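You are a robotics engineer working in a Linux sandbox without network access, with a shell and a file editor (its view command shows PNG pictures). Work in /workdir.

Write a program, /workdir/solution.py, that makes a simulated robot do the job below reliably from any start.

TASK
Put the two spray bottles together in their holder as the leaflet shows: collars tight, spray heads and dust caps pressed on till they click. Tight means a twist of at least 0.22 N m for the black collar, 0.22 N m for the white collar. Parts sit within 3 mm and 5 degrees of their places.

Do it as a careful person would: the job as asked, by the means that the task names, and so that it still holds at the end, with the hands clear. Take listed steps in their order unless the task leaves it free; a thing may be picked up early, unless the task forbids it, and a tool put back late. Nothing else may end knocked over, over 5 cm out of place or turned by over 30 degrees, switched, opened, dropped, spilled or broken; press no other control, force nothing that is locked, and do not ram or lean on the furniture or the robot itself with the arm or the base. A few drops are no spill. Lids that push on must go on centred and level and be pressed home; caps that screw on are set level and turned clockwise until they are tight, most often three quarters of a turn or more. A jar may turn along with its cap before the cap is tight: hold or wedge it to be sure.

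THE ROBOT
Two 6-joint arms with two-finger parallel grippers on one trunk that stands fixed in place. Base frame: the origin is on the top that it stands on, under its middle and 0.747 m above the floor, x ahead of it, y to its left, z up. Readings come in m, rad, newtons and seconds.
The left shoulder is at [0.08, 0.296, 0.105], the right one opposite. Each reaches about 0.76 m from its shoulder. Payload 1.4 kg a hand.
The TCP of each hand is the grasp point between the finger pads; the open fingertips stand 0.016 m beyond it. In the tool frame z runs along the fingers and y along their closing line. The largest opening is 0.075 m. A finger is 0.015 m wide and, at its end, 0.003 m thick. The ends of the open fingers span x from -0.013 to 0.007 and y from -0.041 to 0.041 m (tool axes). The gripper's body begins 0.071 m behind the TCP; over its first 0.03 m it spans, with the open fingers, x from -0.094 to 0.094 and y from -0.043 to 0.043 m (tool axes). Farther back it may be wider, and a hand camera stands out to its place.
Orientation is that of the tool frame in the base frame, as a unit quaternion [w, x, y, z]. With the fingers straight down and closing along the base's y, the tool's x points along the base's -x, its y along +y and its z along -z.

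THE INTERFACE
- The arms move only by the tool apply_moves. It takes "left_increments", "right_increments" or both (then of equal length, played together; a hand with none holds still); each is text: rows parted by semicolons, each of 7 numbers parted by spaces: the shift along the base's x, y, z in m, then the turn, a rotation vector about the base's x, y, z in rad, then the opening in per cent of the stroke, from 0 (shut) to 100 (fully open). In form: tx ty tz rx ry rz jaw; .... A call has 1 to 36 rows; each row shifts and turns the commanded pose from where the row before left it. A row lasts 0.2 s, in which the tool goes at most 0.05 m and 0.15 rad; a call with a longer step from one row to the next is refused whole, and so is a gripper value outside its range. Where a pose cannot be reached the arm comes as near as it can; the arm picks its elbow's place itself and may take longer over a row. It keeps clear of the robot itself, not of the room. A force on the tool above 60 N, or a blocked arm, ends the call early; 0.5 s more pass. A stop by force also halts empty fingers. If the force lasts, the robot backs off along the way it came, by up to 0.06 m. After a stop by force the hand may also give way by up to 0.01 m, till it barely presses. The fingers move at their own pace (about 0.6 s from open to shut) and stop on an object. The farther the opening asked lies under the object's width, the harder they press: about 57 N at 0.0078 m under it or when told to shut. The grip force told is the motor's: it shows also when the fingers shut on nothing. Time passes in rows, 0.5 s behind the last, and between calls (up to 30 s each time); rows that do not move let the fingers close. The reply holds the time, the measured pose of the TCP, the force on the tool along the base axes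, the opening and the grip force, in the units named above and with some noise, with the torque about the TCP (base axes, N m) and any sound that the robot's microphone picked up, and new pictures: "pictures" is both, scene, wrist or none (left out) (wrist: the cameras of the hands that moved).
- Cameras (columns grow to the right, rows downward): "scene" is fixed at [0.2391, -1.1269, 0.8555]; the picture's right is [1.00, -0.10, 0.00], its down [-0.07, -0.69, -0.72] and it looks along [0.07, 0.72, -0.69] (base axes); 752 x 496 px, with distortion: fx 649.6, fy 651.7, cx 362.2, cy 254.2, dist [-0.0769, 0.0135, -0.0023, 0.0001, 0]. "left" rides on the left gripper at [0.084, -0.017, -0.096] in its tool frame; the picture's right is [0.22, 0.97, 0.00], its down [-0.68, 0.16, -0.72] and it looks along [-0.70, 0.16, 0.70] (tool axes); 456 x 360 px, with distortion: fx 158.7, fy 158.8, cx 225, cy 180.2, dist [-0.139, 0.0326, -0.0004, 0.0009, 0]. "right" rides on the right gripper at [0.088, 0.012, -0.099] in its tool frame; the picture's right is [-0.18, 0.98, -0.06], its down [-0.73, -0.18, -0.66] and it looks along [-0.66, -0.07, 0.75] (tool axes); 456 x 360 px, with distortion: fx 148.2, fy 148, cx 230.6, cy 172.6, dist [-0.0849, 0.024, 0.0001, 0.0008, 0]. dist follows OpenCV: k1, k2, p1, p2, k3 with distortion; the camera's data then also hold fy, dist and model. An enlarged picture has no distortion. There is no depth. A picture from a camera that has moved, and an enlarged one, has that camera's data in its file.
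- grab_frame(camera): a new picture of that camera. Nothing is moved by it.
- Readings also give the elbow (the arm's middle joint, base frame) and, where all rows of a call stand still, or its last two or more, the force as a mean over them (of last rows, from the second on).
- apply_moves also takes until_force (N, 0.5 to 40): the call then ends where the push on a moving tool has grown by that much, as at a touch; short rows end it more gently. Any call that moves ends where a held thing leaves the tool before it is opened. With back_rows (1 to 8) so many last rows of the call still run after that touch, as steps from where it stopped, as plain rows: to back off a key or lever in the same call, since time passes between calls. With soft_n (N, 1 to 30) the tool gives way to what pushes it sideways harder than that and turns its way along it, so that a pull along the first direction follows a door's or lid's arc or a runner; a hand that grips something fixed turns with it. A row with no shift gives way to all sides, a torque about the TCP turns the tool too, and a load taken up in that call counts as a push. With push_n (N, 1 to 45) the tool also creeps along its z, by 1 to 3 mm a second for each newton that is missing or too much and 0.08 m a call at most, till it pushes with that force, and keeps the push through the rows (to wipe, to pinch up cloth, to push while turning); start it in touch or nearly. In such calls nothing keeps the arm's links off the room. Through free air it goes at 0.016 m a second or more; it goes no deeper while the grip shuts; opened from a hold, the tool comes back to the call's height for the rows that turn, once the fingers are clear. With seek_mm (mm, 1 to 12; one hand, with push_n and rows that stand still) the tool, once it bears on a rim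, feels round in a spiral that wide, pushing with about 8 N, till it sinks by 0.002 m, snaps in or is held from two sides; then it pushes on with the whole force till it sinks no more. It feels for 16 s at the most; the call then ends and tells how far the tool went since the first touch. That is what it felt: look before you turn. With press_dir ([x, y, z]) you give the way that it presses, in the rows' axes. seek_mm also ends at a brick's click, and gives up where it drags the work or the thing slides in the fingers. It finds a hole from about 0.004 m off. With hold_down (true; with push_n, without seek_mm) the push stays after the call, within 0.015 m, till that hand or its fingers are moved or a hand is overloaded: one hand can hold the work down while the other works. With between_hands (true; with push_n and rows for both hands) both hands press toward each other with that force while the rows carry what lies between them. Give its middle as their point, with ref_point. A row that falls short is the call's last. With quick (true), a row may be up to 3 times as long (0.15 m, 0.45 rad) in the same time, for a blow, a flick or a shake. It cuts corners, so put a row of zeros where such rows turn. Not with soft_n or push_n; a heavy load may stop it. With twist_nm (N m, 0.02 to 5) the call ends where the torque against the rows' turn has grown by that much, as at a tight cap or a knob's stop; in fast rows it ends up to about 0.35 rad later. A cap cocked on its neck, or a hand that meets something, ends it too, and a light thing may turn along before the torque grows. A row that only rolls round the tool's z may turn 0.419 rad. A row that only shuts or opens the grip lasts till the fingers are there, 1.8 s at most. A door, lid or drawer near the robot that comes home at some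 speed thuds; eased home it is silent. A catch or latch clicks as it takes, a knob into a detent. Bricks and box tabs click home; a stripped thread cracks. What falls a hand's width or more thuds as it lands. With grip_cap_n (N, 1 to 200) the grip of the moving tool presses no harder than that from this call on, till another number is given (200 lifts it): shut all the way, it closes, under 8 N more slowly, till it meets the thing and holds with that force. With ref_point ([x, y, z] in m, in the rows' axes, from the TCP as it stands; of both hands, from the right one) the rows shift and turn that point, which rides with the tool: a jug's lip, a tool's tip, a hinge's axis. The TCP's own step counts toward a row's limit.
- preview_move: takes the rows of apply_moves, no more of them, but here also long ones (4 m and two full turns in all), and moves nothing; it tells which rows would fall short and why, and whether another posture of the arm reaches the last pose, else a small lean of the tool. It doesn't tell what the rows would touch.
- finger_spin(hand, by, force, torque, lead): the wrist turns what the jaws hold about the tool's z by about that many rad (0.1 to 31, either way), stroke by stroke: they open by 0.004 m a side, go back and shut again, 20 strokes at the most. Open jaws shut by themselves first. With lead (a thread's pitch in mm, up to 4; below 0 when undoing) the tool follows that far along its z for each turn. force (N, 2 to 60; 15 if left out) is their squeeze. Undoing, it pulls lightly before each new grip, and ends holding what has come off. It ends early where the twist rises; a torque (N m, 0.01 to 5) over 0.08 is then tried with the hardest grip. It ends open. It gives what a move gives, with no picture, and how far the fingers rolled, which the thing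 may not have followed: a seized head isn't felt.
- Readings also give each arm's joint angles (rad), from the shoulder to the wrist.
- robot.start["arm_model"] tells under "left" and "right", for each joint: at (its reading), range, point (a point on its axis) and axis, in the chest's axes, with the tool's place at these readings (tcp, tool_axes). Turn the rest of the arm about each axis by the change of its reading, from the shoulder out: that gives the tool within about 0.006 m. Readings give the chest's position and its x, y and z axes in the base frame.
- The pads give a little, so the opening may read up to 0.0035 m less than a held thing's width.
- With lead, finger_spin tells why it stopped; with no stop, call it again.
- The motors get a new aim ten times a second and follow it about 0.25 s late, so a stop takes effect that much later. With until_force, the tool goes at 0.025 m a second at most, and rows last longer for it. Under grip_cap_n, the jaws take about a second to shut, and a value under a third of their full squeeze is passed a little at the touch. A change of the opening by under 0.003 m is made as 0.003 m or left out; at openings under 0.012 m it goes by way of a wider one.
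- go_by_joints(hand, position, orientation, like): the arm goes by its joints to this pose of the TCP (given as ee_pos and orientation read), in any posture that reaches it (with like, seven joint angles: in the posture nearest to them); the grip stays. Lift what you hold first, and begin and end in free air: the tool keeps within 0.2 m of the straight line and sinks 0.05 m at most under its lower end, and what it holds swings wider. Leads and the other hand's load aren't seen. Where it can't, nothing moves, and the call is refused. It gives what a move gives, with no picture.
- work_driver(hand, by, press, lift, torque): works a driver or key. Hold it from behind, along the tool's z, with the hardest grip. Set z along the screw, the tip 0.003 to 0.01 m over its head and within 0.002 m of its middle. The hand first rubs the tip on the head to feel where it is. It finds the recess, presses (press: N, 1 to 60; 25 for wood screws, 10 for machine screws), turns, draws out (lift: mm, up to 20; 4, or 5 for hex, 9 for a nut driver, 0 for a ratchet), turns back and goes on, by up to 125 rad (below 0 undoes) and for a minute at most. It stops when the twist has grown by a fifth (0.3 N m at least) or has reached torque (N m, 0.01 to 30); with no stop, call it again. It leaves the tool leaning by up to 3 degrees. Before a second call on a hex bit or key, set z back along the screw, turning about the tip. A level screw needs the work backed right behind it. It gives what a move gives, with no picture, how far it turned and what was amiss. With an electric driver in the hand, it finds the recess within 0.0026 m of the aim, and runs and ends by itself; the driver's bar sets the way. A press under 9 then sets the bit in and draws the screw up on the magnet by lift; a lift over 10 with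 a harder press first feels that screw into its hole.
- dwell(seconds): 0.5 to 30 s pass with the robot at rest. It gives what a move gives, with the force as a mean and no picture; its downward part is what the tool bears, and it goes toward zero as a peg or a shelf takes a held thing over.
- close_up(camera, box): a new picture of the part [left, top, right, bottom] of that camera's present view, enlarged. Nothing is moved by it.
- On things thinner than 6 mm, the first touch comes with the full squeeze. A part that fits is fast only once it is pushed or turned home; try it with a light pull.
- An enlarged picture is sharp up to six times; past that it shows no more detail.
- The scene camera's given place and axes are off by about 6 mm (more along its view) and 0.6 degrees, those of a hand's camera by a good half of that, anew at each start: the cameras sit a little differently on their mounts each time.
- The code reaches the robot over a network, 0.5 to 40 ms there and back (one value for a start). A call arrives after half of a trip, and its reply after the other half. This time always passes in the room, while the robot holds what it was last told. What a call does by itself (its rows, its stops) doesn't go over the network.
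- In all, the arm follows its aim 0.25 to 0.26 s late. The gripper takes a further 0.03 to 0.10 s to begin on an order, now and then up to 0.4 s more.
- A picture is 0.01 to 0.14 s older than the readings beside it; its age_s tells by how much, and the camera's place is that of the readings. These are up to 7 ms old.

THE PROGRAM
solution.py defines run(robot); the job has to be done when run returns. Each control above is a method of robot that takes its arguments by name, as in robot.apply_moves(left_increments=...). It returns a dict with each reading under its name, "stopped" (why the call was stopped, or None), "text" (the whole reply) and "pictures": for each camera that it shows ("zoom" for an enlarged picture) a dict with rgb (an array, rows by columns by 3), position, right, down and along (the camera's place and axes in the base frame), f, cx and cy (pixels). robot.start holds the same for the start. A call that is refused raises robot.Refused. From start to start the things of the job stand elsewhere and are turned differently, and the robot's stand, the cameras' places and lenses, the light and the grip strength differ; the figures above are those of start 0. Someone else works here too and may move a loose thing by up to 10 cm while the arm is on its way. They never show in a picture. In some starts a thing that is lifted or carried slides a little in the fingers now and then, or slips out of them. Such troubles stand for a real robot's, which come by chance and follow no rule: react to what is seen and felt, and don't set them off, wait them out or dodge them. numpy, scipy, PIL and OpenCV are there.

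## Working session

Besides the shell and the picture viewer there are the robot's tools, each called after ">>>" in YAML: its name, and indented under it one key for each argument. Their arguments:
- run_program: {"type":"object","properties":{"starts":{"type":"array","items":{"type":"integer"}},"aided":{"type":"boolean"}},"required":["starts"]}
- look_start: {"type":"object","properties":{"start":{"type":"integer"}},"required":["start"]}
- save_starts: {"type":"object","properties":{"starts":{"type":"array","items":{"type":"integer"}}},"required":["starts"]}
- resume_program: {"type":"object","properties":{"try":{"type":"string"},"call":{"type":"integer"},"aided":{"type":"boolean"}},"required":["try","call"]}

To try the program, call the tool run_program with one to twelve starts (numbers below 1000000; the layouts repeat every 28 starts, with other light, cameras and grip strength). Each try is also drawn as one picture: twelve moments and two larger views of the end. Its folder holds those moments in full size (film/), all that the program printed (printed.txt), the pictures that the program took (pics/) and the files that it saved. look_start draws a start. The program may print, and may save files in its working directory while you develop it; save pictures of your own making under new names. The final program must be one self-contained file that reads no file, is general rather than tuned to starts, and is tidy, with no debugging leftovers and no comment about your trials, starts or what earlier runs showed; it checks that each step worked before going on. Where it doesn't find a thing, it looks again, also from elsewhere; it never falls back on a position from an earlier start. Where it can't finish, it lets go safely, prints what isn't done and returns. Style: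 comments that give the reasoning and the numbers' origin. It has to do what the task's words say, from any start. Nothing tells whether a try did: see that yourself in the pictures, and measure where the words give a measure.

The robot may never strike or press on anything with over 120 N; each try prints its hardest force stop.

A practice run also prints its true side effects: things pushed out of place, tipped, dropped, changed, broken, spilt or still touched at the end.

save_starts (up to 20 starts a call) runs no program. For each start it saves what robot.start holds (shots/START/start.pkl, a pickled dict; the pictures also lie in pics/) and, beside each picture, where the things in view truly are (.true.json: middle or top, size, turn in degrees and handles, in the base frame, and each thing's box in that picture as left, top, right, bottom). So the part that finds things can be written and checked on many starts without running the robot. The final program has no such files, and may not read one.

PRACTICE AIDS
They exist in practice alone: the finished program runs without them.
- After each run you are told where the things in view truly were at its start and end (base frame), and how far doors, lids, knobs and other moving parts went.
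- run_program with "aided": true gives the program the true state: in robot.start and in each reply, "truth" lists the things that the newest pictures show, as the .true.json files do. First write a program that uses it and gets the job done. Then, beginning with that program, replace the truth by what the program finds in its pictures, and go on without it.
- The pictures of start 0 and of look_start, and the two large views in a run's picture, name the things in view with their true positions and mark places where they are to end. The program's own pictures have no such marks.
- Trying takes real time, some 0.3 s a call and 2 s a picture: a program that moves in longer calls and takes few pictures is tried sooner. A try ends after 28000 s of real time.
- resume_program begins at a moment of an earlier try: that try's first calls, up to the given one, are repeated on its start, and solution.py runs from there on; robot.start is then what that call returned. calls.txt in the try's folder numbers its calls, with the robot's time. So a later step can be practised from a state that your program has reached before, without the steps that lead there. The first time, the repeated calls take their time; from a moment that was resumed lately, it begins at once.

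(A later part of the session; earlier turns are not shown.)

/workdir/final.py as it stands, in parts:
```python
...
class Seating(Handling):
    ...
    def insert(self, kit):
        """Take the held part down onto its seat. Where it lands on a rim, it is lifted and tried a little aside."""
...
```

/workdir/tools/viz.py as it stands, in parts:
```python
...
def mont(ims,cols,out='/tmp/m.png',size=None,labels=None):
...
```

>>> run_program:
  starts: [416,393,402,398,400,392,413,410]
  aided: true

```text
start 416: the program ran to its end; ended at 1754 s after 1371 calls; force stops 0; side effects: none; picture: runs/048_start416/film.png
truly, at the start (base frame, m): amber glass bottle middle [0.219, -0.195, 0.038], turned -91.0 degrees; black spray pump middle [0.267, -0.365, 0.053], turned -141.0 degrees; blue glass bottle middle [0.035, -0.152, 0.038], turned -60.0 degrees; white spray pump middle [0.251, -0.308, 0.053], turned -16.0 degrees; black collar middle [0.067, -0.603, 0.002], turned 75.0 degrees; black spray head middle [0.239, -0.025, -0.001], turned 18.0 degrees; grey dust cap middle [0.147, -0.554, 0.004], turned -83.0 degrees; white collar middle [-0.055, -0.516, 0.002], turned 118.0 degrees; white spray head middle [0.05, -0.068, -0.001], turned 2.0 degrees; clear dust cap middle [0.171, -0.372, 0.004], turned -134.0 degrees; pump rack middle [0.259, -0.337, 0.037], turned -74.0 degrees; leaflet middle [0.47, -0.203, 0.116], turned -104.0 degrees
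truly, at the end (base frame, m): amber glass bottle middle [0.141, -0.178, 0.046], turned -98.0 degrees; blue glass bottle middle [0.133, -0.245, 0.046], turned -96.0 degrees; white spray pump middle [0.133, -0.245, 0.063], turned 19.0 degrees; black collar middle [0.141, -0.178, 0.092], turned -45.0 degrees; grey dust cap middle [0.141, -0.178, 0.114], turned 142.0 degrees; white collar middle [0.133, -0.245, 0.092], turned 120.0 degrees; white spray head middle [0.133, -0.245, 0.118], turned -127.0 degrees; clear dust cap middle [0.133, -0.245, 0.114], turned -53.0 degrees; pump rack middle [0.259, -0.337, 0.037], turned -74.0 degrees; leaflet middle [0.47, -0.203, 0.116], turned -104.0 degrees

start 393: the program ran to its end; ended at 1349 s after 1086 calls; force stops 0; side effects: none; picture: runs/048_start393/film.png
truly, at the start (base frame, m): amber glass bottle middle [0.241, 0.37, 0.044], turned 172.0 degrees; black spray pump middle [0.147, 0.06, 0.059], turned -93.0 degrees; blue glass bottle middle [0.147, 0.423, 0.044], turned 106.0 degrees; white spray pump middle [0.131, 0.004, 0.059], turned -110.0 degrees; black collar middle [0.291, -0.036, 0.008], turned -143.0 degrees; black spray head middle [0.273, 0.2, 0.005], turned -92.0 degrees; grey dust cap middle [0.215, -0.179, 0.01], turned 152.0 degrees; white collar middle [0.035, 0.159, 0.008], turned -87.0 degrees; white spray head middle [0.269, 0.487, 0.005], turned 41.0 degrees; clear dust cap middle [0.247, 0.098, 0.01], turned 96.0 degrees; leaflet middle [0.426, 0.21, 0.127], turned -94.0 degrees; pump rack middle [0.139, 0.032, 0.043], turned -106.0 degrees
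truly, at the end (base frame, m): amber glass bottle middle [0.175, 0.269, 0.052], turned -99.0 degrees; blue glass bottle middle [0.165, 0.204, 0.052], turned -100.0 degrees; white spray pump middle [0.165, 0.203, 0.069], turned 111.0 degrees; black collar middle [0.175, 0.269, 0.098], turned 40.0 degrees; grey dust cap middle [0.175, 0.269, 0.12], turned -122.0 degrees; white collar middle [0.165, 0.204, 0.098], turned -50.0 degrees; white spray head middle [0.166, 0.203, 0.124], turned -117.0 degrees; clear dust cap middle [0.165, 0.204, 0.12], turned 147.0 degrees; pump rack middle [0.139, 0.032, 0.043], turned -106.0 degrees; leaflet middle [0.426, 0.21, 0.127], turned -94.0 degrees

start 402: the program ran to its end; ended at 1250 s after 994 calls; force stops 0; side effects: none; picture: runs/048_start402/film.png
truly, at the start (base frame, m): amber glass bottle middle [0.38, -0.198, 0.039], turned 140.0 degrees; black spray pump middle [0.42, -0.384, 0.055], turned -83.0 degrees; blue glass bottle middle [0.154, -0.165, 0.039], turned 38.0 degrees; white spray pump middle [0.442, -0.438, 0.055], turned 127.0 degrees; black collar middle [0.55, -0.558, 0.004], turned -119.0 degrees; grey dust cap middle [0.261, -0.48, 0.006], turned -120.0 degrees; white collar middle [0.39, -0.316, 0.004], turned -16.0 degrees; white spray head middle [0.187, -0.407, 0.001], turned 135.0 degrees; clear dust cap middle [0.299, -0.26, 0.006], turned 88.0 degrees; pump rack middle [0.431, -0.411, 0.038], turned -68.0 degrees; leaflet middle [0.505, -0.094, 0.127], turned -62.0 degrees
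truly, at the end (base frame, m): amber glass bottle middle [0.225, -0.288, 0.047], turned -55.0 degrees; blue glass bottle middle [0.262, -0.343, 0.047], turned -56.0 degrees; white spray pump middle [0.263, -0.343, 0.064], turned -7.0 degrees; black collar middle [0.225, -0.288, 0.094], turned 79.0 degrees; grey dust cap middle [0.225, -0.288, 0.115], turned 159.0 degrees; white collar middle [0.262, -0.343, 0.094], turned -103.0 degrees; white spray head middle [0.263, -0.343, 0.119], turned -160.0 degrees; clear dust cap middle [0.262, -0.343, 0.115], turned 56.0 degrees; pump rack middle [0.431, -0.411, 0.038], turned -68.0 degrees; leaflet middle [0.505, -0.094, 0.127], turned -62.0 degrees

start 398: the program ran to its end; ended at 1354 s after 1113 calls; force stops 0; side effects: none; picture: runs/048_start398/film.png
truly, at the start (base frame, m): amber glass bottle middle [0.233, 0.111, 0.043], turned 111.0 degrees; black spray pump middle [0.47, 0.433, 0.058], turned 174.0 degrees; blue glass bottle middle [0.416, 0.148, 0.043], turned -49.0 degrees; white spray pump middle [0.451, 0.378, 0.058], turned 123.0 degrees; black collar middle [0.578, 0.632, 0.008], turned 76.0 degrees; black spray head middle [0.633, 0.503, 0.005], turned 116.0 degrees; grey dust cap middle [0.481, 0.224, 0.01], turned -82.0 degrees; white collar middle [0.21, 0.216, 0.008], turned -20.0 degrees; white spray head middle [0.396, 0.482, 0.005], turned -134.0 degrees; clear dust cap middle [0.574, 0.371, 0.01], turned 98.0 degrees; leaflet middle [0.226, 0.564, 0.132], turned 53.0 degrees; pump rack middle [0.461, 0.405, 0.042], turned 70.0 degrees
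truly, at the end (base frame, m): amber glass bottle middle [0.346, 0.241, 0.051], turned 50.0 degrees; blue glass bottle middle [0.39, 0.291, 0.051], turned 50.0 degrees; white spray pump middle [0.39, 0.291, 0.068], turned 142.0 degrees; black collar middle [0.346, 0.241, 0.097], turned 6.0 degrees; grey dust cap middle [0.346, 0.241, 0.119], turned 145.0 degrees; white collar middle [0.39, 0.291, 0.097], turned 141.0 degrees; white spray head middle [0.39, 0.291, 0.122], turned -27.0 degrees; clear dust cap middle [0.39, 0.291, 0.119], turned -66.0 degrees; pump rack middle [0.461, 0.406, 0.042], turned 70.0 degrees; leaflet middle [0.226, 0.564, 0.132], turned 53.0 degrees

start 400: the program ran to its end; ended at 1298 s after 1102 calls; force stops 0; side effects: none; picture: runs/048_start400/film.png
truly, at the start (base frame, m): amber glass bottle middle [0.29, -0.251, 0.036], turned 67.0 degrees; black spray pump middle [0.544, -0.414, 0.051], turned 13.0 degrees; blue glass bottle middle [0.431, -0.306, 0.036], turned 78.0 degrees; white spray pump middle [0.499, -0.378, 0.051], turned 38.0 degrees; black collar middle [0.238, -0.326, 0.001], turned 161.0 degrees; black spray head middle [0.255, -0.428, -0.002], turned -52.0 degrees; grey dust cap middle [0.479, -0.213, 0.003], turned -29.0 degrees; white collar middle [0.434, -0.438, 0.001], turned 13.0 degrees; white spray head middle [0.382, -0.544, -0.002], turned 159.0 degrees; clear dust cap middle [0.399, -0.492, 0.003], turned -132.0 degrees; pump rack middle [0.521, -0.396, 0.035], turned -39.0 degrees; leaflet middle [0.495, -0.061, 0.123], turned -31.0 degrees
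truly, at the end (base frame, m): amber glass bottle middle [0.327, -0.339, 0.044], turned -36.0 degrees; blue glass bottle middle [0.381, -0.378, 0.044], turned -36.0 degrees; white spray pump middle [0.38, -0.378, 0.06], turned -149.0 degrees; black collar middle [0.327, -0.339, 0.089], turned 58.0 degrees; grey dust cap middle [0.327, -0.339, 0.111], turned -15.0 degrees; white collar middle [0.381, -0.378, 0.089], turned -34.0 degrees; white spray head middle [0.38, -0.378, 0.114], turned 90.0 degrees; clear dust cap middle [0.381, -0.378, 0.111], turned 79.0 degrees; pump rack middle [0.521, -0.396, 0.035], turned -39.0 degrees; leaflet middle [0.495, -0.061, 0.123], turned -31.0 degrees

start 392: the program ran to its end; ended at 1245 s after 1009 calls; force stops 0; side effects: none; picture: runs/048_start392/film.png
truly, at the start (base frame, m): amber glass bottle middle [0.189, -0.432, 0.038], turned 28.0 degrees; black spray pump middle [0.431, -0.431, 0.053], turned 37.0 degrees; blue glass bottle middle [0.21, -0.073, 0.038], turned -161.0 degrees; white spray pump middle [0.474, -0.47, 0.053], turned -174.0 degrees; black collar middle [0.457, -0.245, 0.003], turned 51.0 degrees; black spray head middle [0.339, -0.211, 0.0], turned 37.0 degrees; grey dust cap middle [0.4, -0.533, 0.006], turned 1.0 degrees; white collar middle [0.132, -0.253, 0.003], turned -91.0 degrees; white spray head middle [0.56, -0.51, 0.0], turned 13.0 degrees; clear dust cap middle [0.628, -0.652, 0.006], turned 5.0 degrees; pump rack middle [0.452, -0.451, 0.037], turned -43.0 degrees
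truly, at the end (base frame, m): amber glass bottle middle [0.308, -0.32, 0.046], turned -40.0 degrees; blue glass bottle middle [0.358, -0.364, 0.046], turned -40.0 degrees; white spray pump middle [0.357, -0.364, 0.063], turned -123.0 degrees; black collar middle [0.308, -0.32, 0.092], turned 39.0 degrees; grey dust cap middle [0.308, -0.32, 0.113], turned 104.0 degrees; white collar middle [0.358, -0.364, 0.092], turned -92.0 degrees; white spray head middle [0.357, -0.364, 0.117], turned 157.0 degrees; clear dust cap middle [0.358, -0.364, 0.113], turned -100.0 degrees; pump rack middle [0.452, -0.451, 0.037], turned -43.0 degrees; leaflet middle [0.568, -0.132, 0.119], turned -57.0 degrees

start 413: the program ran to its end; ended at 1498 s after 1255 calls; force stops 0; side effects: none; picture: runs/048_start413/film.png
truly, at the start (base frame, m): amber glass bottle middle [0.384, -0.179, 0.046], turned -18.0 degrees; black spray pump middle [0.583, -0.36, 0.061], turned 35.0 degrees; blue glass bottle middle [0.213, -0.203, 0.046], turned 156.0 degrees; white spray pump middle [0.525, -0.349, 0.061], turned 119.0 degrees; black spray head middle [0.222, -0.373, 0.007], turned -104.0 degrees; grey dust cap middle [0.487, -0.474, 0.012], turned 41.0 degrees; white collar middle [0.459, -0.363, 0.01], turned -70.0 degrees; white spray head middle [0.328, -0.389, 0.007], turned -59.0 degrees; clear dust cap middle [0.417, -0.477, 0.012], turned 138.0 degrees; leaflet middle [0.528, 0.0, 0.13], turned -31.0 degrees
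truly, at the end (base frame, m): amber glass bottle middle [0.346, -0.287, 0.054], turned -32.0 degrees; blue glass bottle middle [0.402, -0.324, 0.054], turned -34.0 degrees; white spray pump middle [0.401, -0.324, 0.071], turned -176.0 degrees; black collar middle [0.346, -0.287, 0.1], turned -35.0 degrees; grey dust cap middle [0.346, -0.287, 0.122], turned -177.0 degrees; white collar middle [0.402, -0.324, 0.1], turned 145.0 degrees; white spray head middle [0.401, -0.324, 0.126], turned 154.0 degrees; clear dust cap middle [0.402, -0.324, 0.122], turned 70.0 degrees; pump rack middle [0.554, -0.354, 0.045], turned -11.0 degrees; leaflet middle [0.528, 0.0, 0.13], turned -31.0 degrees

start 410: the program ran to its end; ended at 1333 s after 1128 calls; force stops 0; side effects: none; picture: runs/048_start410/film.png
truly, at the start (base frame, m): amber glass bottle middle [0.137, -0.232, 0.043], turned 162.0 degrees; black spray pump middle [0.49, -0.256, 0.058], turned -22.0 degrees; blue glass bottle middle [0.209, -0.031, 0.043], turned 155.0 degrees; white spray pump middle [0.527, -0.3, 0.058], turned -100.0 degrees; black collar middle [0.412, -0.453, 0.008], turned -113.0 degrees; black spray head middle [0.541, -0.518, 0.005], turned -82.0 degrees; grey dust cap middle [0.407, -0.273, 0.01], turned -130.0 degrees; white collar middle [0.379, -0.523, 0.008], turned 126.0 degrees; white spray head middle [0.462, -0.569, 0.005], turned 92.0 degrees; clear dust cap middle [0.348, -0.234, 0.01], turned 147.0 degrees; leaflet middle [0.507, -0.046, 0.139], turned -26.0 degrees
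truly, at the end (base frame, m): black spray pump middle [0.267, -0.273, 0.067], turned -160.0 degrees; blue glass bottle middle [0.322, -0.307, 0.051], turned -32.0 degrees; white spray pump middle [0.322, -0.307, 0.067], turned -158.0 degrees; white collar middle [0.322, -0.307, 0.096], turned -87.0 degrees; white spray head middle [0.322, -0.307, 0.121], turned -129.0 degrees; clear dust cap middle [0.322, -0.307, 0.117], turned -23.0 degrees; pump rack middle [0.508, -0.279, 0.042], turned -49.0 degrees; leaflet middle [0.507, -0.046, 0.139], turned -26.0 degrees
```

```bash
cd /workdir; python tools/sum.py 048 | sed -E 's/s{8,}/s8+/g; s/ B0_[0-9]+\([rl][-0-9]+\)\. B1_[0-9]+\([rl][-0-9]+\)\. P0_[0-9]+\([rl][-0-9]+\)\. P1_[0-9]+\([rl][-0-9]+\)\.//; s/<real.*//' | grep .; grep -l "MOVED\|CRASH" runs/048_*/printed.txt; grep "suppressed" runs/048_*/printed.txt | cut -c1-160 | head -5; grep LABEL runs/048_start410/printed.txt
```

```text
048_start392 sssss C0_309s(r5).c[T0.56] B0_443. C1_471(r-20).c[T0.36] B1_609. H0_635(r5).!sn27 H1_685(r25).!sn18 K0_737(r110>)(r60)..m!sn24 K1_861(r135>)(r55).!sn21 L0_964{-53.2/-53.0} L0_981{0.7/-1.0} L1_983{105.1/103.0} L1_1001{-0.1/-1.0} <Both spray bottles are together.> 
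048_start393 ss C0_302(l5).c[T0.35] B0_450. C1_475(l5).c[T0.37] B1_638. H0_665(l5)!sn. H1_707(l15).6!sn12 K0_755(l-40>)(l20)..!sn15 K1_862(r90)...!sn18 L0_1009{?140.3/119.6} L0_1030{-17.4/-18.4} L0_1046{-1.4/-2.4} L1_1048{?-159.8/-91.4} L1_1062{70.4/67.6} L1_1080{-0.5/-1.4} <Both spray bottles are together.> 
048_start398 sss C0_305(l40).c[T0.42] B0_445. C1_469(l5)...c[T0.39] B1_626. H0_653(l40>)(l10).!sn24 H1_739(l10) <white head is not where it was> H1_747s(l5).!sn15 K0_800(l70).m!sn39 K1_875(l-65)........!sn30 L0_1052{-31.1/-31.3} L0_1067{-2.3/-1.3} L1_1069{?-168.0/150.7} L1_1088{-41.2/-41.3} L1_1105{-1.7/-1.3} <Both spray bottles are together.> 
048_start400 ss B0_99(r5). B1_132(r5) <arm was stopped ((right hand): held thing left tool> B1_172(r0)... P0_229(r40). P1_292(r30). C0_357(r10).c[T0.37] B0_508. C1_533(r10).c[T0.38] B1_697. H0_721(r10) <black head is not where it was> H0_728s(r10).!sn39 H1_790(r10).!sn39 K0_845(r80).!sn36 K1_922(r55).!sn36 L0_998{?-171.8/-161.6} L0_1019{11.0/9.4} L0_1038{0.2/-0.6} L1_1040{?-172.9/-102.6} L1_1058{?147.7/70.4} L1_1076{-77.3/-76.6} L1_1094{0.6/-0.6} <Both spray bottles are together.> 
048_start402 ssss C0_298(r25).c[T0.39] B0_436. C1_461(r10).c[T0.38] B1_605. H0_629(r-30>)(r10).!sn27 H1_703(r10).!sn45 K0_750(r-40>)(r20)..!sn15 K1_861s(r-80).!sn21 L0_936{?159.4/-155.9} L0_950{44.9/44.1} L0_964{-0.4/-0.9} L1_966{8.9/7.1} L1_985{-0.9/0.1} <Both spray bottles are together.> 
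048_start410 s8+ C0_392(r5)...c[T0.48] B0_578. C1_604(r10).c[T0.34] B1_751. H0_777(r25).!sn27 H1_819(r15).!sn18 K0_864Dssss(r-65).!sn18 K1_988(r-65).!sn21 L0_1054{67.6/66.3} L0_1073{-2.2/-0.7} L1_1075 <blue bottle is not seen where it should be> L1_1080{?-178.5/107.3} L1_1099{-75.3/-74.7} L1_1118{-2.3/-1.7} <Both spray bottles are together.> 
048_start413 ssssss B0_171s(r5). B1_220(r0). P0_258(r40). P1_319(r30). C0_382(r15).c[T0.35] B0_524. C1_550Dms(r10)...c <left hand has no room to turn blue bottle> B1_721. C1_746(r10)c[T0.35] B1_824. H0_849(r165>)(r10).!sn24 H1_929(r10).!sn24 K0_976s(r100>)(r65)m.m!sn30 K1_1092(r-45)...!sn18 L0_1189{11.3/9.3} L0_1205{0.2/-0.7} L1_1207 <blue bottle is not seen where it should be> L1_1212{?176.3/-165.7} L1_1228{17.0/18.3} L1_1247{1.0/1.3} <Both spray bottles are together.> 
048_start416 ssss C0_385(r0).c[T0.42] B0_549. C1_574(r10). <arm was stopped on its way (a row fell short)> C1_619(r10)c[T0.40] B1_760. H0_781(r15).!sn24 H1_828(r-10>)(r10).!sn24 K0_907(r95>) <grey cap is not where it was> K0_917s(r70>)(l65)....!sn36 K1_1101(r-70>)(l55).!sn39 L0_1216{?177.9/-153.6} L0_1233{28.3/28.4} L0_1249{0.8/0.4} L1_1251 <blue bottle is not seen where it should be> L1_1258{?-144.9/-139.6} L1_1330 <blue bottle is not seen where it should be> L1_1335 <blue bottle is not seen where it should be> L1_1340{-9.3/-9.6} L1_1358 <blue bottle is not seen where it should be> L1_1365{-1.8/-1.6} <Both spray bottles are together.> 
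runs/048_start400/printed.txt:#152 suppressed the fingers are not on the blue bottle 
#1056 LABEL amber bottle True miss 67.6 true 66.3 view off 24 elev 28 TRUE [0.266, -0.27, 0.051] z[0.005, 0.096] yaw -100 tilt 0
#1075 LABEL amber bottle True miss -2.2 true -0.7 view off 8 elev 28 TRUE [0.267, -0.273, 0.051] z[0.005, 0.096] yaw -33 tilt 0
#1082 LABEL blue bottle False miss -178.5 true 107.3 view off -1 elev 38 TRUE [0.32, -0.308, 0.051] z[0.005, 0.096] yaw -141 tilt 0
#1101 LABEL blue bottle True miss -75.3 true -74.7 view off 23 elev 41 TRUE [0.321, -0.307, 0.051] z[0.005, 0.096] yaw 41 tilt 0
#1120 LABEL blue bottle True miss -2.3 true -1.7 view off 10 elev 49 TRUE [0.322, -0.307, 0.051] z[0.005, 0.096] yaw -32 tilt 0
```

View /workdir/runs/048_start410/film.png

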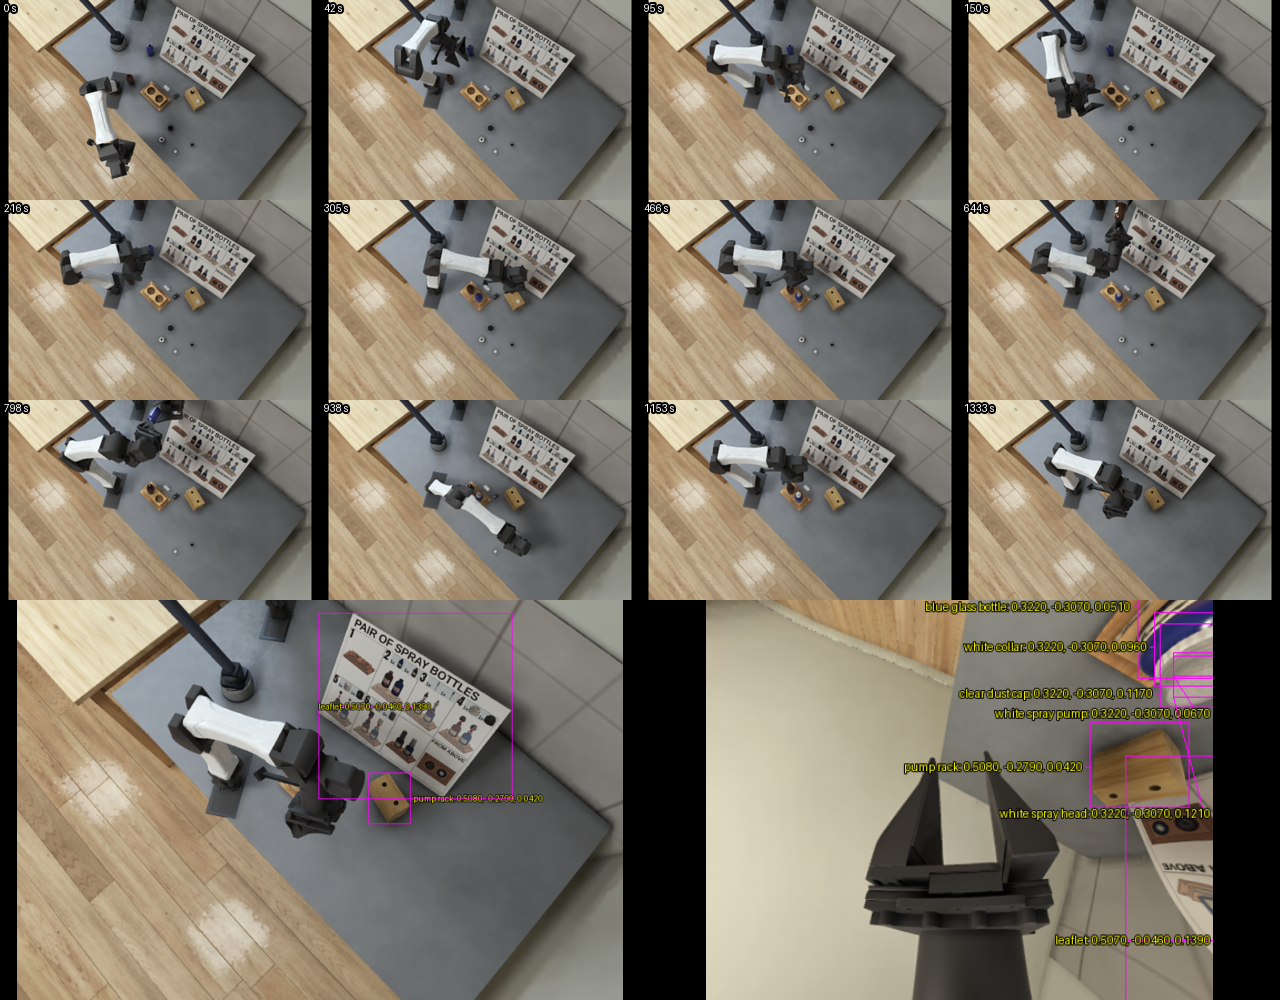

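```bash
cd /workdir; python - <<'E'
import glob,re,sys,cv2
sys.path.insert(0,'tools');from viz import mont
import numpy as np
S={};ims=[];labs=[]
for d in sorted(glob.glob('runs/048_*')):
    t=open(d+'/printed.txt').read();t=t[t.index('CHECKPOINT label0'):]
    for k,n,f,s,sh in re.findall(r'(see|held) (\w+) bottle \[f(\d+) s([\d.]+) sh([\d.]+)',t):
        S.setdefault((k,n),[]).append(float(s))
        if k=='see' and float(s)<.295: ims.append(cv2.imread(glob.glob(d+'/f%03da_*'%int(f))[0])[...,::-1]);labs.append(d[-3:]+' '+s+' '+sh)
for k,v in S.items(): print(k,len(v),np.percentile(v,[0,10,25,50,90]))
print(len(ims));mont(ims[:6],3,labels=labs)
E
```

```text
('see', 'amber') 62 [0.32   0.39   0.4425 0.525  0.62  ]
('held', 'amber') 12 [0.46   0.463  0.5125 0.525  0.62  ]
('see', 'blue') 76 [0.11 0.31 0.42 0.48 0.57]
('held', 'blue') 15 [0.44  0.454 0.48  0.55  0.616]
7
```

View /tmp/m.png

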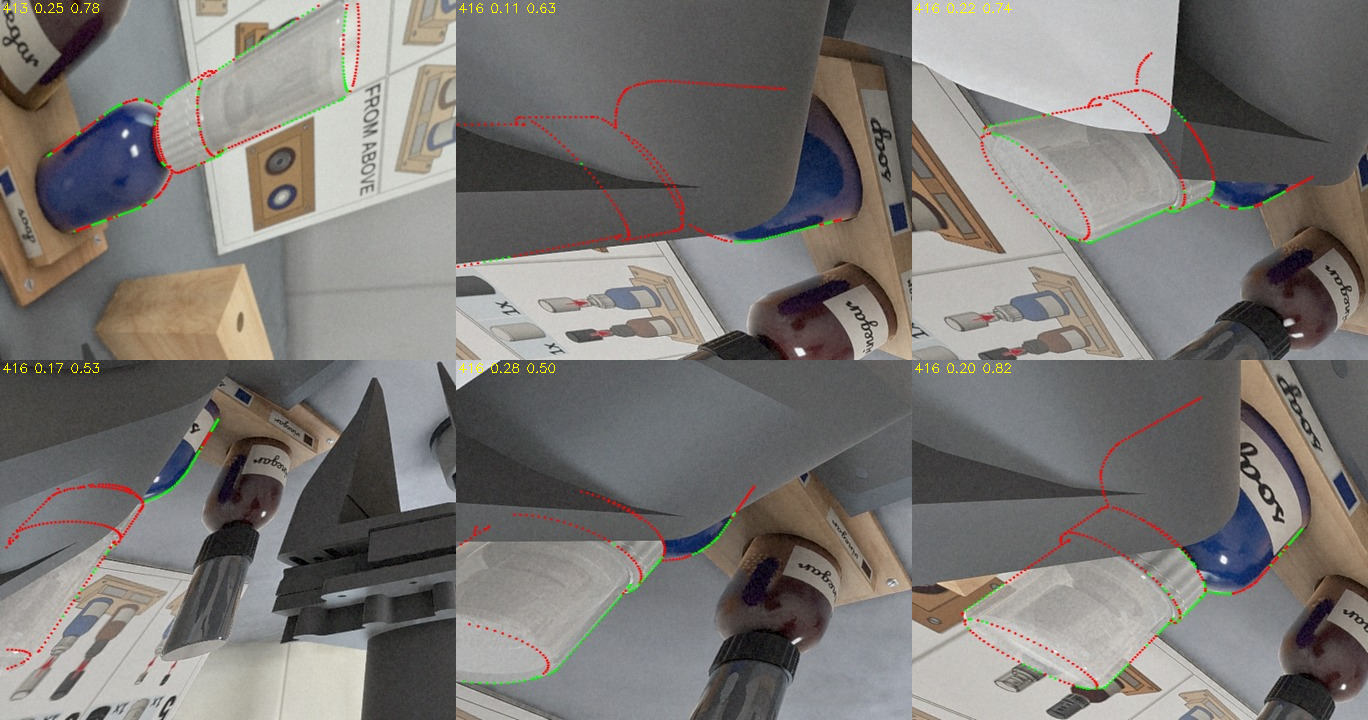

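```bash
cd /workdir && ls src && cat src/89_facing.py && cat src/85_handling.py
```

```text
10_geometry.py
20_kinematics.py
30_shapes.py
40_fitting.py
50_calibration.py
60_hand.py
70_planner.py
75_finding.py
80_survey.py
82_search.py
84_grasping.py
85_handling.py
86_seating.py
88_screwing.py
89_facing.py
90_assembly.py
# ---------------------------------------------------------------------------------------------
# Turning the labels to the front, as the leaflet draws them. This comes last, because screwing
# and pressing turn a bottle in its socket. It stays standing there, and is held by its collar so
# that nothing pulls on the cap.
# ---------------------------------------------------------------------------------------------

OVER_THE_CAP = 0.06    # from a grasp on the collar to where the fingertips are 12 mm above the cap


def label_direction(picture, label, foot, blockers):
    """Which way the label of the bottle that stands there faces; None if too little of it shows."""
    def evidence(fit):
        return (fit.score - 0.3) * len(fit.outlines[0].points)

    to_camera = inverse(picture.eye)
    fit = max((Fit([(picture, label, blockers)], lambda x: [to_camera @ upright(foot + x[:3], bearing + x[3])],
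                   [0.3 * MM] * 3 + [0.1], reaches=(9, 5, 2.5)) for bearing in BEARINGS), key=evidence)
    return (picture.eye @ fit.poses[0])[:3, 0] if evidence(fit) > 19 else None    # the bottle's own outline can give 18


class Facing(Screwing):
    def turning_pick(self, kit, angle):
        """The pick with which the worker can best turn the bottle through that angle, and in how many strokes."""
        arm, bottle, grasps = self.worker, kit["bottle"], grasps_of(kit["collar"], self.scale)
        steep, width, steps = grasps.cost < 0.27, HOLDS["collar"].width, math.ceil(abs(angle) / BEARINGS[1])    # up to 30 degrees
        holds, spins = shifted(grasps.tool[steep], UP * self.rise(kit, "collar")), SPINS[::1 if angle > 0 else -1]
        tools = bottle.pose @ spins @ holds[:, None]
        cost = self.awkwardness(arm, bottle, tools.reshape(-1, 4, 4), width + 0.012, 0, 1.3, OVER_THE_CAP).reshape(len(holds), -1)
        # By the steps made, grasp and first bearing: the worst pose on the way, and what is left for further strokes.
        worst = np.maximum.accumulate([np.roll(cost, -step, 1) for step in range(steps + 1)])[1:]
        total = worst + grasps.cost[steep, None] + 0.4 * np.sqrt(np.arange(steps)[::-1, None, None])
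        if not np.isfinite(total.min()):
            raise Trouble(f"the arm has no room to turn the {bottle.name}")
        last, how, where = np.unravel_index(total.argmin(), total.shape)
        trace("turning", angle / DEG, "steps", last + 1, "cost", total.min(), grasps.cost[steep][how])
        return Pick(arm, Grasp(holds[how], width, 0), spins[where], width + 0.012, None), math.ceil(steps / (last + 1))

    def turn_in_socket(self, kit, angle):
        arm, (pick, strokes) = self.worker, self.turning_pick(kit, angle)
        try:
            self.seize(kit["bottle"], pick, OVER_THE_CAP)
            centre = carry(self.held_pose, UP * RISES["collar"])
            way = [arm.joints_for(T) for T in upright(centre, np.linspace(0, angle / strokes, 20)) @ shifted(arm.tool, -centre)]
            arm.sweep(way, 0.05)
            for _ in range(strokes - 1):
                arm.grip(pick.opening)
                arm.sweep(way[::-1], 0.05)
                arm.grip(0)
                arm.sweep(way, 0.05)
        finally:
            if self.held:
                self.release()

    def face_front(self, kit):
        """True if the label faces the front, within half of the task's 5 degrees. If not, the bottle is given a turn."""
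        bottle, front = kit["bottle"], unit(np.cross(self.kits[1].socket - self.kits[0].socket, UP))
        bottle.pose = self.seat(kit, "bottle")
        self.employ(self.arms_by_distance(self.holder.middle)[0])
        if not self.come_close(bottle, 1.5 * front):
            raise Trouble(f"the camera cannot get before the {bottle.name}")
        picture, (fit,) = self.sighting(bottle, [bottle.pose], 0.005, 0.001)
        if not fit:
            raise Trouble(f"the {bottle.name} is not seen where it should be")
        bottle.pose = fit.pose
        seen = label_direction(picture, kit["label"].shape, fit.pose[:3, 3], self.blockers(picture, bottle))
        facing = bottle.middle - picture.eye[:3, 3] if seen is None else seen    # out of sight, it is on the far side
        miss = math.atan2(np.cross(facing, front)[2], facing @ front)
        trace_label(self, picture, bottle, seen, miss, front)
        if abs(miss) < 2.5 * DEG:
            return seen is not None
        self.turn_in_socket(kit, miss)
        return False


# ---------------------------------------------------------------------------------------------
# Picking parts up and setting them down.
# ---------------------------------------------------------------------------------------------

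class Handling(Grasping):
    @property
    def held_pose(self):
        return self.worker.tool @ self.grip

    def load(self):
        balls = self.held.shape.balls()
        return [np.column_stack([carry(self.grip, balls[:, :3]), balls[:, 3]])]

    def blockers(self, picture, part):
        """What may hide a resting part: the other things on the map, and the one in the hand."""
        held = [moved_hull(h, inverse(picture.eye) @ self.held_pose) for h in self.held.shape.hulls] if self.held else []
        return self.room.blockers(picture, [part]) + held

    def sighting(self, part, guesses, reach, height):
        """A close-up of a resting part and its fit from each guess; None for one that the picture does not bear out."""
        points = surround(part.shape, part.pose, reach + 0.004)
        picture = self.worker.look(points[points[:, 2] > part.pose[2, 3] - 0.04 - reach])    # not a pump's hidden tube
        if picture is None:
            return None, [None] * len(guesses)
        fits = [fit_resting(picture, part.shape, [guess], self.blockers(picture, part), reach, height) for guess in guesses]
        trace("see " + part.name, *[x for fit in fits if fit for x in (fit, fit.x * 1e3)], fits[0] and fits[0].pose[:3, 3] * 1e3)
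        part.vanished = all(fit and fit.score < 0.12 and fit.share > 0.5 for fit in fits)
        return picture, [fit if fit and fit.score > LEAST_SCORE[part.kind] - 0.1 and len(fit.support) > 50 and fit.share > 0.15
                         and abs(fit.x[2]) < 0.003 + 2 * height else None for fit in fits]

    def measure(self, part, reach, height=0.001):
        """Place a resting part anew, within reach of where it is thought to be; False if it is not there."""
        _, (fit,) = self.sighting(part, [part.pose], reach, height)
        if fit:
            part.pose = fit.pose
        return bool(fit)

    def come_close(self, part, side):
        """Bring the camera near a part, as much as may be on that side of it; False if it cannot get there."""
        arm, target = self.worker, carry(part.pose, UP * HOLDS[part.kind].height)
        q, eyes = arm.viewpoints(target, 0.14 if is_small(part) else 0.18, 0.28, 0.025)
        away = eyes[:, :3, 3] - target
        merit = unit(away) @ unit(side + UP) - 4 * norm(away) - 0.1 * norm(q - arm.joints) + 9 * self.room.in_sight(part, target, eyes)
        return arm.try_travel(q[np.argsort(-merit)])

    def inspect(self, part):
        """Make sure from close by that a loose part is what and where it seems, and which end of it is which."""
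        lead, flip, inward = 0.0, pose(about(0, math.pi), 2 * part.shape.middle), unit(self.worker.links.foot - part.middle)
        for side in np.outer([1, -1], part.pose[:3, 2]) if lies(part.pose) else about(2, [0, 1.5, -1.5]) @ inward:
            self.come_close(part, side)
            guesses = [part.pose, part.pose @ flip] if is_small(part) else [part.pose]
            picture, fits = self.sighting(part, guesses, 0.007 if self.sunk(part) else 0.014, 0.002)
            best = best_fit(filter(None, fits))
            if best is None:
                return False
            part.pose = best.pose if best is fits[0] else best.pose @ flip
            scores = [fit.score if fit else LEAST_SCORE[part.kind] - 0.1 for fit in fits]
            if not self.sunk(part):
                if self.coloured_like(picture, part.kind, part.pose, self.room.blockers(picture, [part])) not in (part, None):
                    return False
            # A head looks much the same either way up, but seldom stands on its top: that takes three views to believe.
            lead += scores[0] - scores[-1] + 0.05 * part.pose[2, 2]
            if not lies(part.pose) and lead * part.pose[2, 2] > 0:
                break
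        trace("lead", lead)
        if lead < 0:
            part.pose = part.pose @ flip
        return True

    def track_down(self, part):
        """Have a fresh, close sighting of a loose part. If it is no longer where it was, search from there."""
        for _ in range(4):
            place = part.last_seen if part.pose is None else part.middle
            self.employ(next(arm for arm in self.arms_by_distance(place) if len(arm.calibration.hand_views) >= 6))
            if part.pose is None:
                self.worker.rise(0.14)
                self.search([part], place, 0.09, ALL_FACES)
            if self.inspect(part):
                return
            self.mistakes.append((part, part.pose[:3, 3]))
            self.lose(self.rack if self.in_rack(part) else part)
        raise Trouble(f"the {part.name} is not found")

    def grips_it(self):
        return -0.0039 < self.worker.opening - self.width < 0.0015    # the pads give by up to 3.5 mm

    def measure_held(self):
        """Fit the held part in the hand camera's picture, for it may have slid or turned between the pads.

        Returns whether the picture bears it out. If it does not, the part is taken to sit as it did.
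        """
        arm, part = self.worker, self.held
        if not self.grips_it():
            raise Trouble(f"the fingers are not on the {part.name}")
        picture = arm.look(surround(part.shape, self.held_pose, 0.012))
        to_camera, blockers = inverse(arm.calibration.mount), self.room.blockers(picture, [part])
        from_pads = inverse(PADS) @ self.grip

        def place(x):
            return [to_camera @ nudged(PADS, x) @ from_pads]

        def fitted(spread, start):
            return Fit([(picture, part.shape, blockers)], place, spread, start, (12, 8, 4, 2.5))

        guesses = [place([0, 0, 0, 0, tilt, 0])[0] for tilt in np.linspace(-0.3, 0.3, 21)]
        starts = [between(PADS, arm.calibration.mount @ T @ inverse(from_pads))
                  for _, T in likely_places(picture, part.shape, guesses, blockers, 0.01)]
        slid = best_fit(fitted([0.005, 0.001, 0.005, 0.02, 0.2, 0.02], start) for start in [None] + starts)
        # One camera tells distance poorly, so if the part has hardly moved, what was known of it still counts.
        stayed = best_fit(fitted([0.0006, 0.001, 0.0006, 0.01, 0.04, 0.01], start) for start in (None, slid.x))
        fit = slid if norm(slid.x[:3]) > 0.002 and slid.score > stayed.score else stayed
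        trace("held " + part.name, fit, fit.x * 1e3, "w", arm.opening * 1e3)
        if fit.score < LEAST_SCORE[part.kind] - (0.08 if fit is slid else 0.15):
            return False
        self.grip = nudged(PADS, fit.x) @ from_pads
        return True

    def seize(self, part, pick, standoff=None):
        """Shut the fingers on a part, looking twice on the way: someone may have moved it."""
        self.employ(pick.arm)
        arm, grasp, standoff = self.worker, pick.turned @ pick.grasp.tool, standoff or self.standoff(part)
        wary = self.tries[part] % 2    # by the next try it has been seen afresh, so then it is these views that are poor
        arm.asked_opening = pick.opening + pick.grasp.width * (self.scale - 1)
        arm.travel(arm.calibration.joints(drawn_back(arm, part.pose @ grasp, standoff)))
        for reach, distance in ((0.008, 0.6 * standoff), (0.004, 0)):
            if not self.measure(part, reach) and (part.vanished or distance and wary):
                raise Trouble(f"the {part.name} is not where it was")
            arm.settle(drawn_back(arm, part.pose @ grasp, distance), 0.0007 + 0.02 * distance)
        grips = [inverse(arm.tool) @ part.pose @ turned for turned in (pick.turned, np.eye(4))]    # swivelled by the jaws, or not
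        grips = [shifted(grip, carry(inverse(pick.grasp.tool) - grip, UP * HOLDS[part.kind].height) * [0, 1, 0]) for grip in grips]    # and centred
        self.held, self.width, self.landing, part.pose = part, pick.grasp.width * self.scale, None, None
        self.staging = pick.goal is not None
        arm.grip(0, grip_cap_n=HOLDS[part.kind].squeeze)
        for self.grip in grips:
            if self.grips_it() and self.measure_held():
                return
        self.grip = grips[0]
        if wary or not self.grips_it():
            self.release()
            raise Trouble(f"the fingers have not got the {part.name}")

    def seize_in_place(self, part, place):
        part.pose = place
        pick = self.plan(part, place, part.kind == "head")
        if pick is None:
            raise Trouble(f"the fingers cannot get at the {part.name}")
        self.seize(part, pick)

    def pick_up(self, part, pick):
        sunk = self.sunk(part)
        self.seize(part, pick)
        arm = self.worker
        arm.pursue(shifted(arm.tool, UP * HOLDS[part.kind].lift) if sunk else drawn_back(arm, arm.tool, self.standoff(part)))

    def bring(self, places, lift, lean, fasten=False):
        """Carry the held part to lift above the handiest of the places. Returns that place, turned to suit the arm.

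        lean: how far from straight it may be let go (rad), if it has turned between the pads so that it must.
        """
        arm, grasp = self.worker, Grasp(inverse(self.grip)[None], np.array([self.width]), 0)
        askew = [nudged(places[0], lean * np.append(UP * self.held.shape.radius, axis)) for axis in heading(BEARINGS[::3])]
        for candidates in (places, askew):
            choices = [self.options(arm, self.held, grasp, place, 0.008, lift, fasten, care=0.3) for place in candidates]
            (cost,), (place,) = min(choices, key=lambda choice: choice[0][0])
            if np.isfinite(cost):
                arm.travel(arm.calibration.joints(shifted(place, UP * lift) @ grasp.tool[0]), self.load(), 0.15)
                return place
        raise Trouble(f"the {self.held.name} cannot be set down as it is held")

    def release(self):
        arm, part, standoff = self.worker, self.held, self.standoff(self.held)
        part.pose, self.held = self.held_pose, None
        arm.relax()
        arm.grip(arm.opening + 0.009)
        arm.pursue(drawn_back(arm, arm.tool, standoff))

    def set_down(self, places):
        part, place = self.held, self.bring(places, 0.012, 0.15)
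        with suppress(Trouble):
            self.measure_held()
        self.worker.descend(place @ inverse(self.grip), 0.012)
        self.release()
        part.pose = place

    def draw_out(self, part):
        """With the shut fingertips behind it, draw a part to where the fingers can get round it."""
        arm, centre, height = self.worker, part.middle * [1, 1, 0], min(1.2 * part.middle[2], 0.014)

        def stations(choices):
            """A choice: joint angles that only give the tool's turn, the bearing of the draw, how far behind it starts."""
            ways, behind = heading(choices[:, 6]), choices[:, 7:]
            starts = pose(arm.links.tool(choices[:, :6])[:, :3, :3], centre + UP * height - ways * behind) @ upright(-UP * FINGERTIP)
            ends = shifted(starts, ways * (behind + 0.045))
            return np.array([shifted(starts, UP * 0.025), starts, ends, shifted(ends, UP * 0.025 - ways * 0.006)])

        def cost(choices):
            """Low where the part ends in the open, at a handy distance. Above 5 where the arm cannot do it."""
            tools, ways = stations(choices), heading(choices[:, 6])
            room = np.min([self.room.gaps(centre + UP * 0.005 + ways * far, [part, arm]) for far in (0.02, 0.04, 0.06)], 0)
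            total = (np.abs(norm(centre + ways * 0.06 - arm.links.foot) - 0.33) - np.minimum(room, 0.04) + choices[:, 7]
                     + 0.03 * tools[0, :, 2, 2] + 0.02 * np.abs((tools[0, :, :3, 0] * ways).sum(1)))
            joints = [arm.calibration.joints(T) for T in tools]
            able = (room > part.shape.radius) & (np.min([arm.slack(q) for q in joints], 0) > 0.04)
            for number, q in enumerate(joints):
                gaps = arm.ball_gaps(q[able], 0.002, ignore=[part] * (number > 1))
                total[able] += 2 * norm(np.maximum(0.025 - gaps, 0)) + 10 * (gaps.min(-1) < 0.003) * (1 - 100 * gaps.min(-1))
            return np.where(able, total, np.inf)

        bearing = math.atan2(*(centre - arm.links.foot)[1::-1])
        best, costs = cheapest(cost, [bearing - 0.6, 0, 1.4, 0.6, 0.9, -2, -math.pi, 0.012],
                               [bearing + 0.6, 0, 3.1, 0.6, 2.2, 2, math.pi, 0.045], 3000, self.random)
        if costs[0] > 5:
            self.lose(part)    # it may be something else, after all
            raise Trouble(f"the fingers cannot get at the {part.name}")
        above, start, end, clear = stations(best)[:, 0]
        trace("draw", costs[0], best[0])
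        arm.asked_opening = 0.002
        arm.travel(arm.calibration.joints(above))
        arm.settle(above, 0.001)
        for T in (start, start, shifted(start, (end - start)[:3, 3] / 2), end, clear):
            arm.pursue(T, 0.03)
        self.lose(part)

    def fetch(self, part, seat):
        """Get a part into a hand in such a way that it can go to its seat."""
        for _ in range(6):
            self.track_down(part)
            pick = self.plan(part, seat)
            if pick is None:
                self.draw_out(part)
                continue
            self.pick_up(part, pick)
            if pick.goal is None:
                return
            self.set_down([pick.goal])
        raise Trouble(f"no grasp takes the {part.name} to its place")
```

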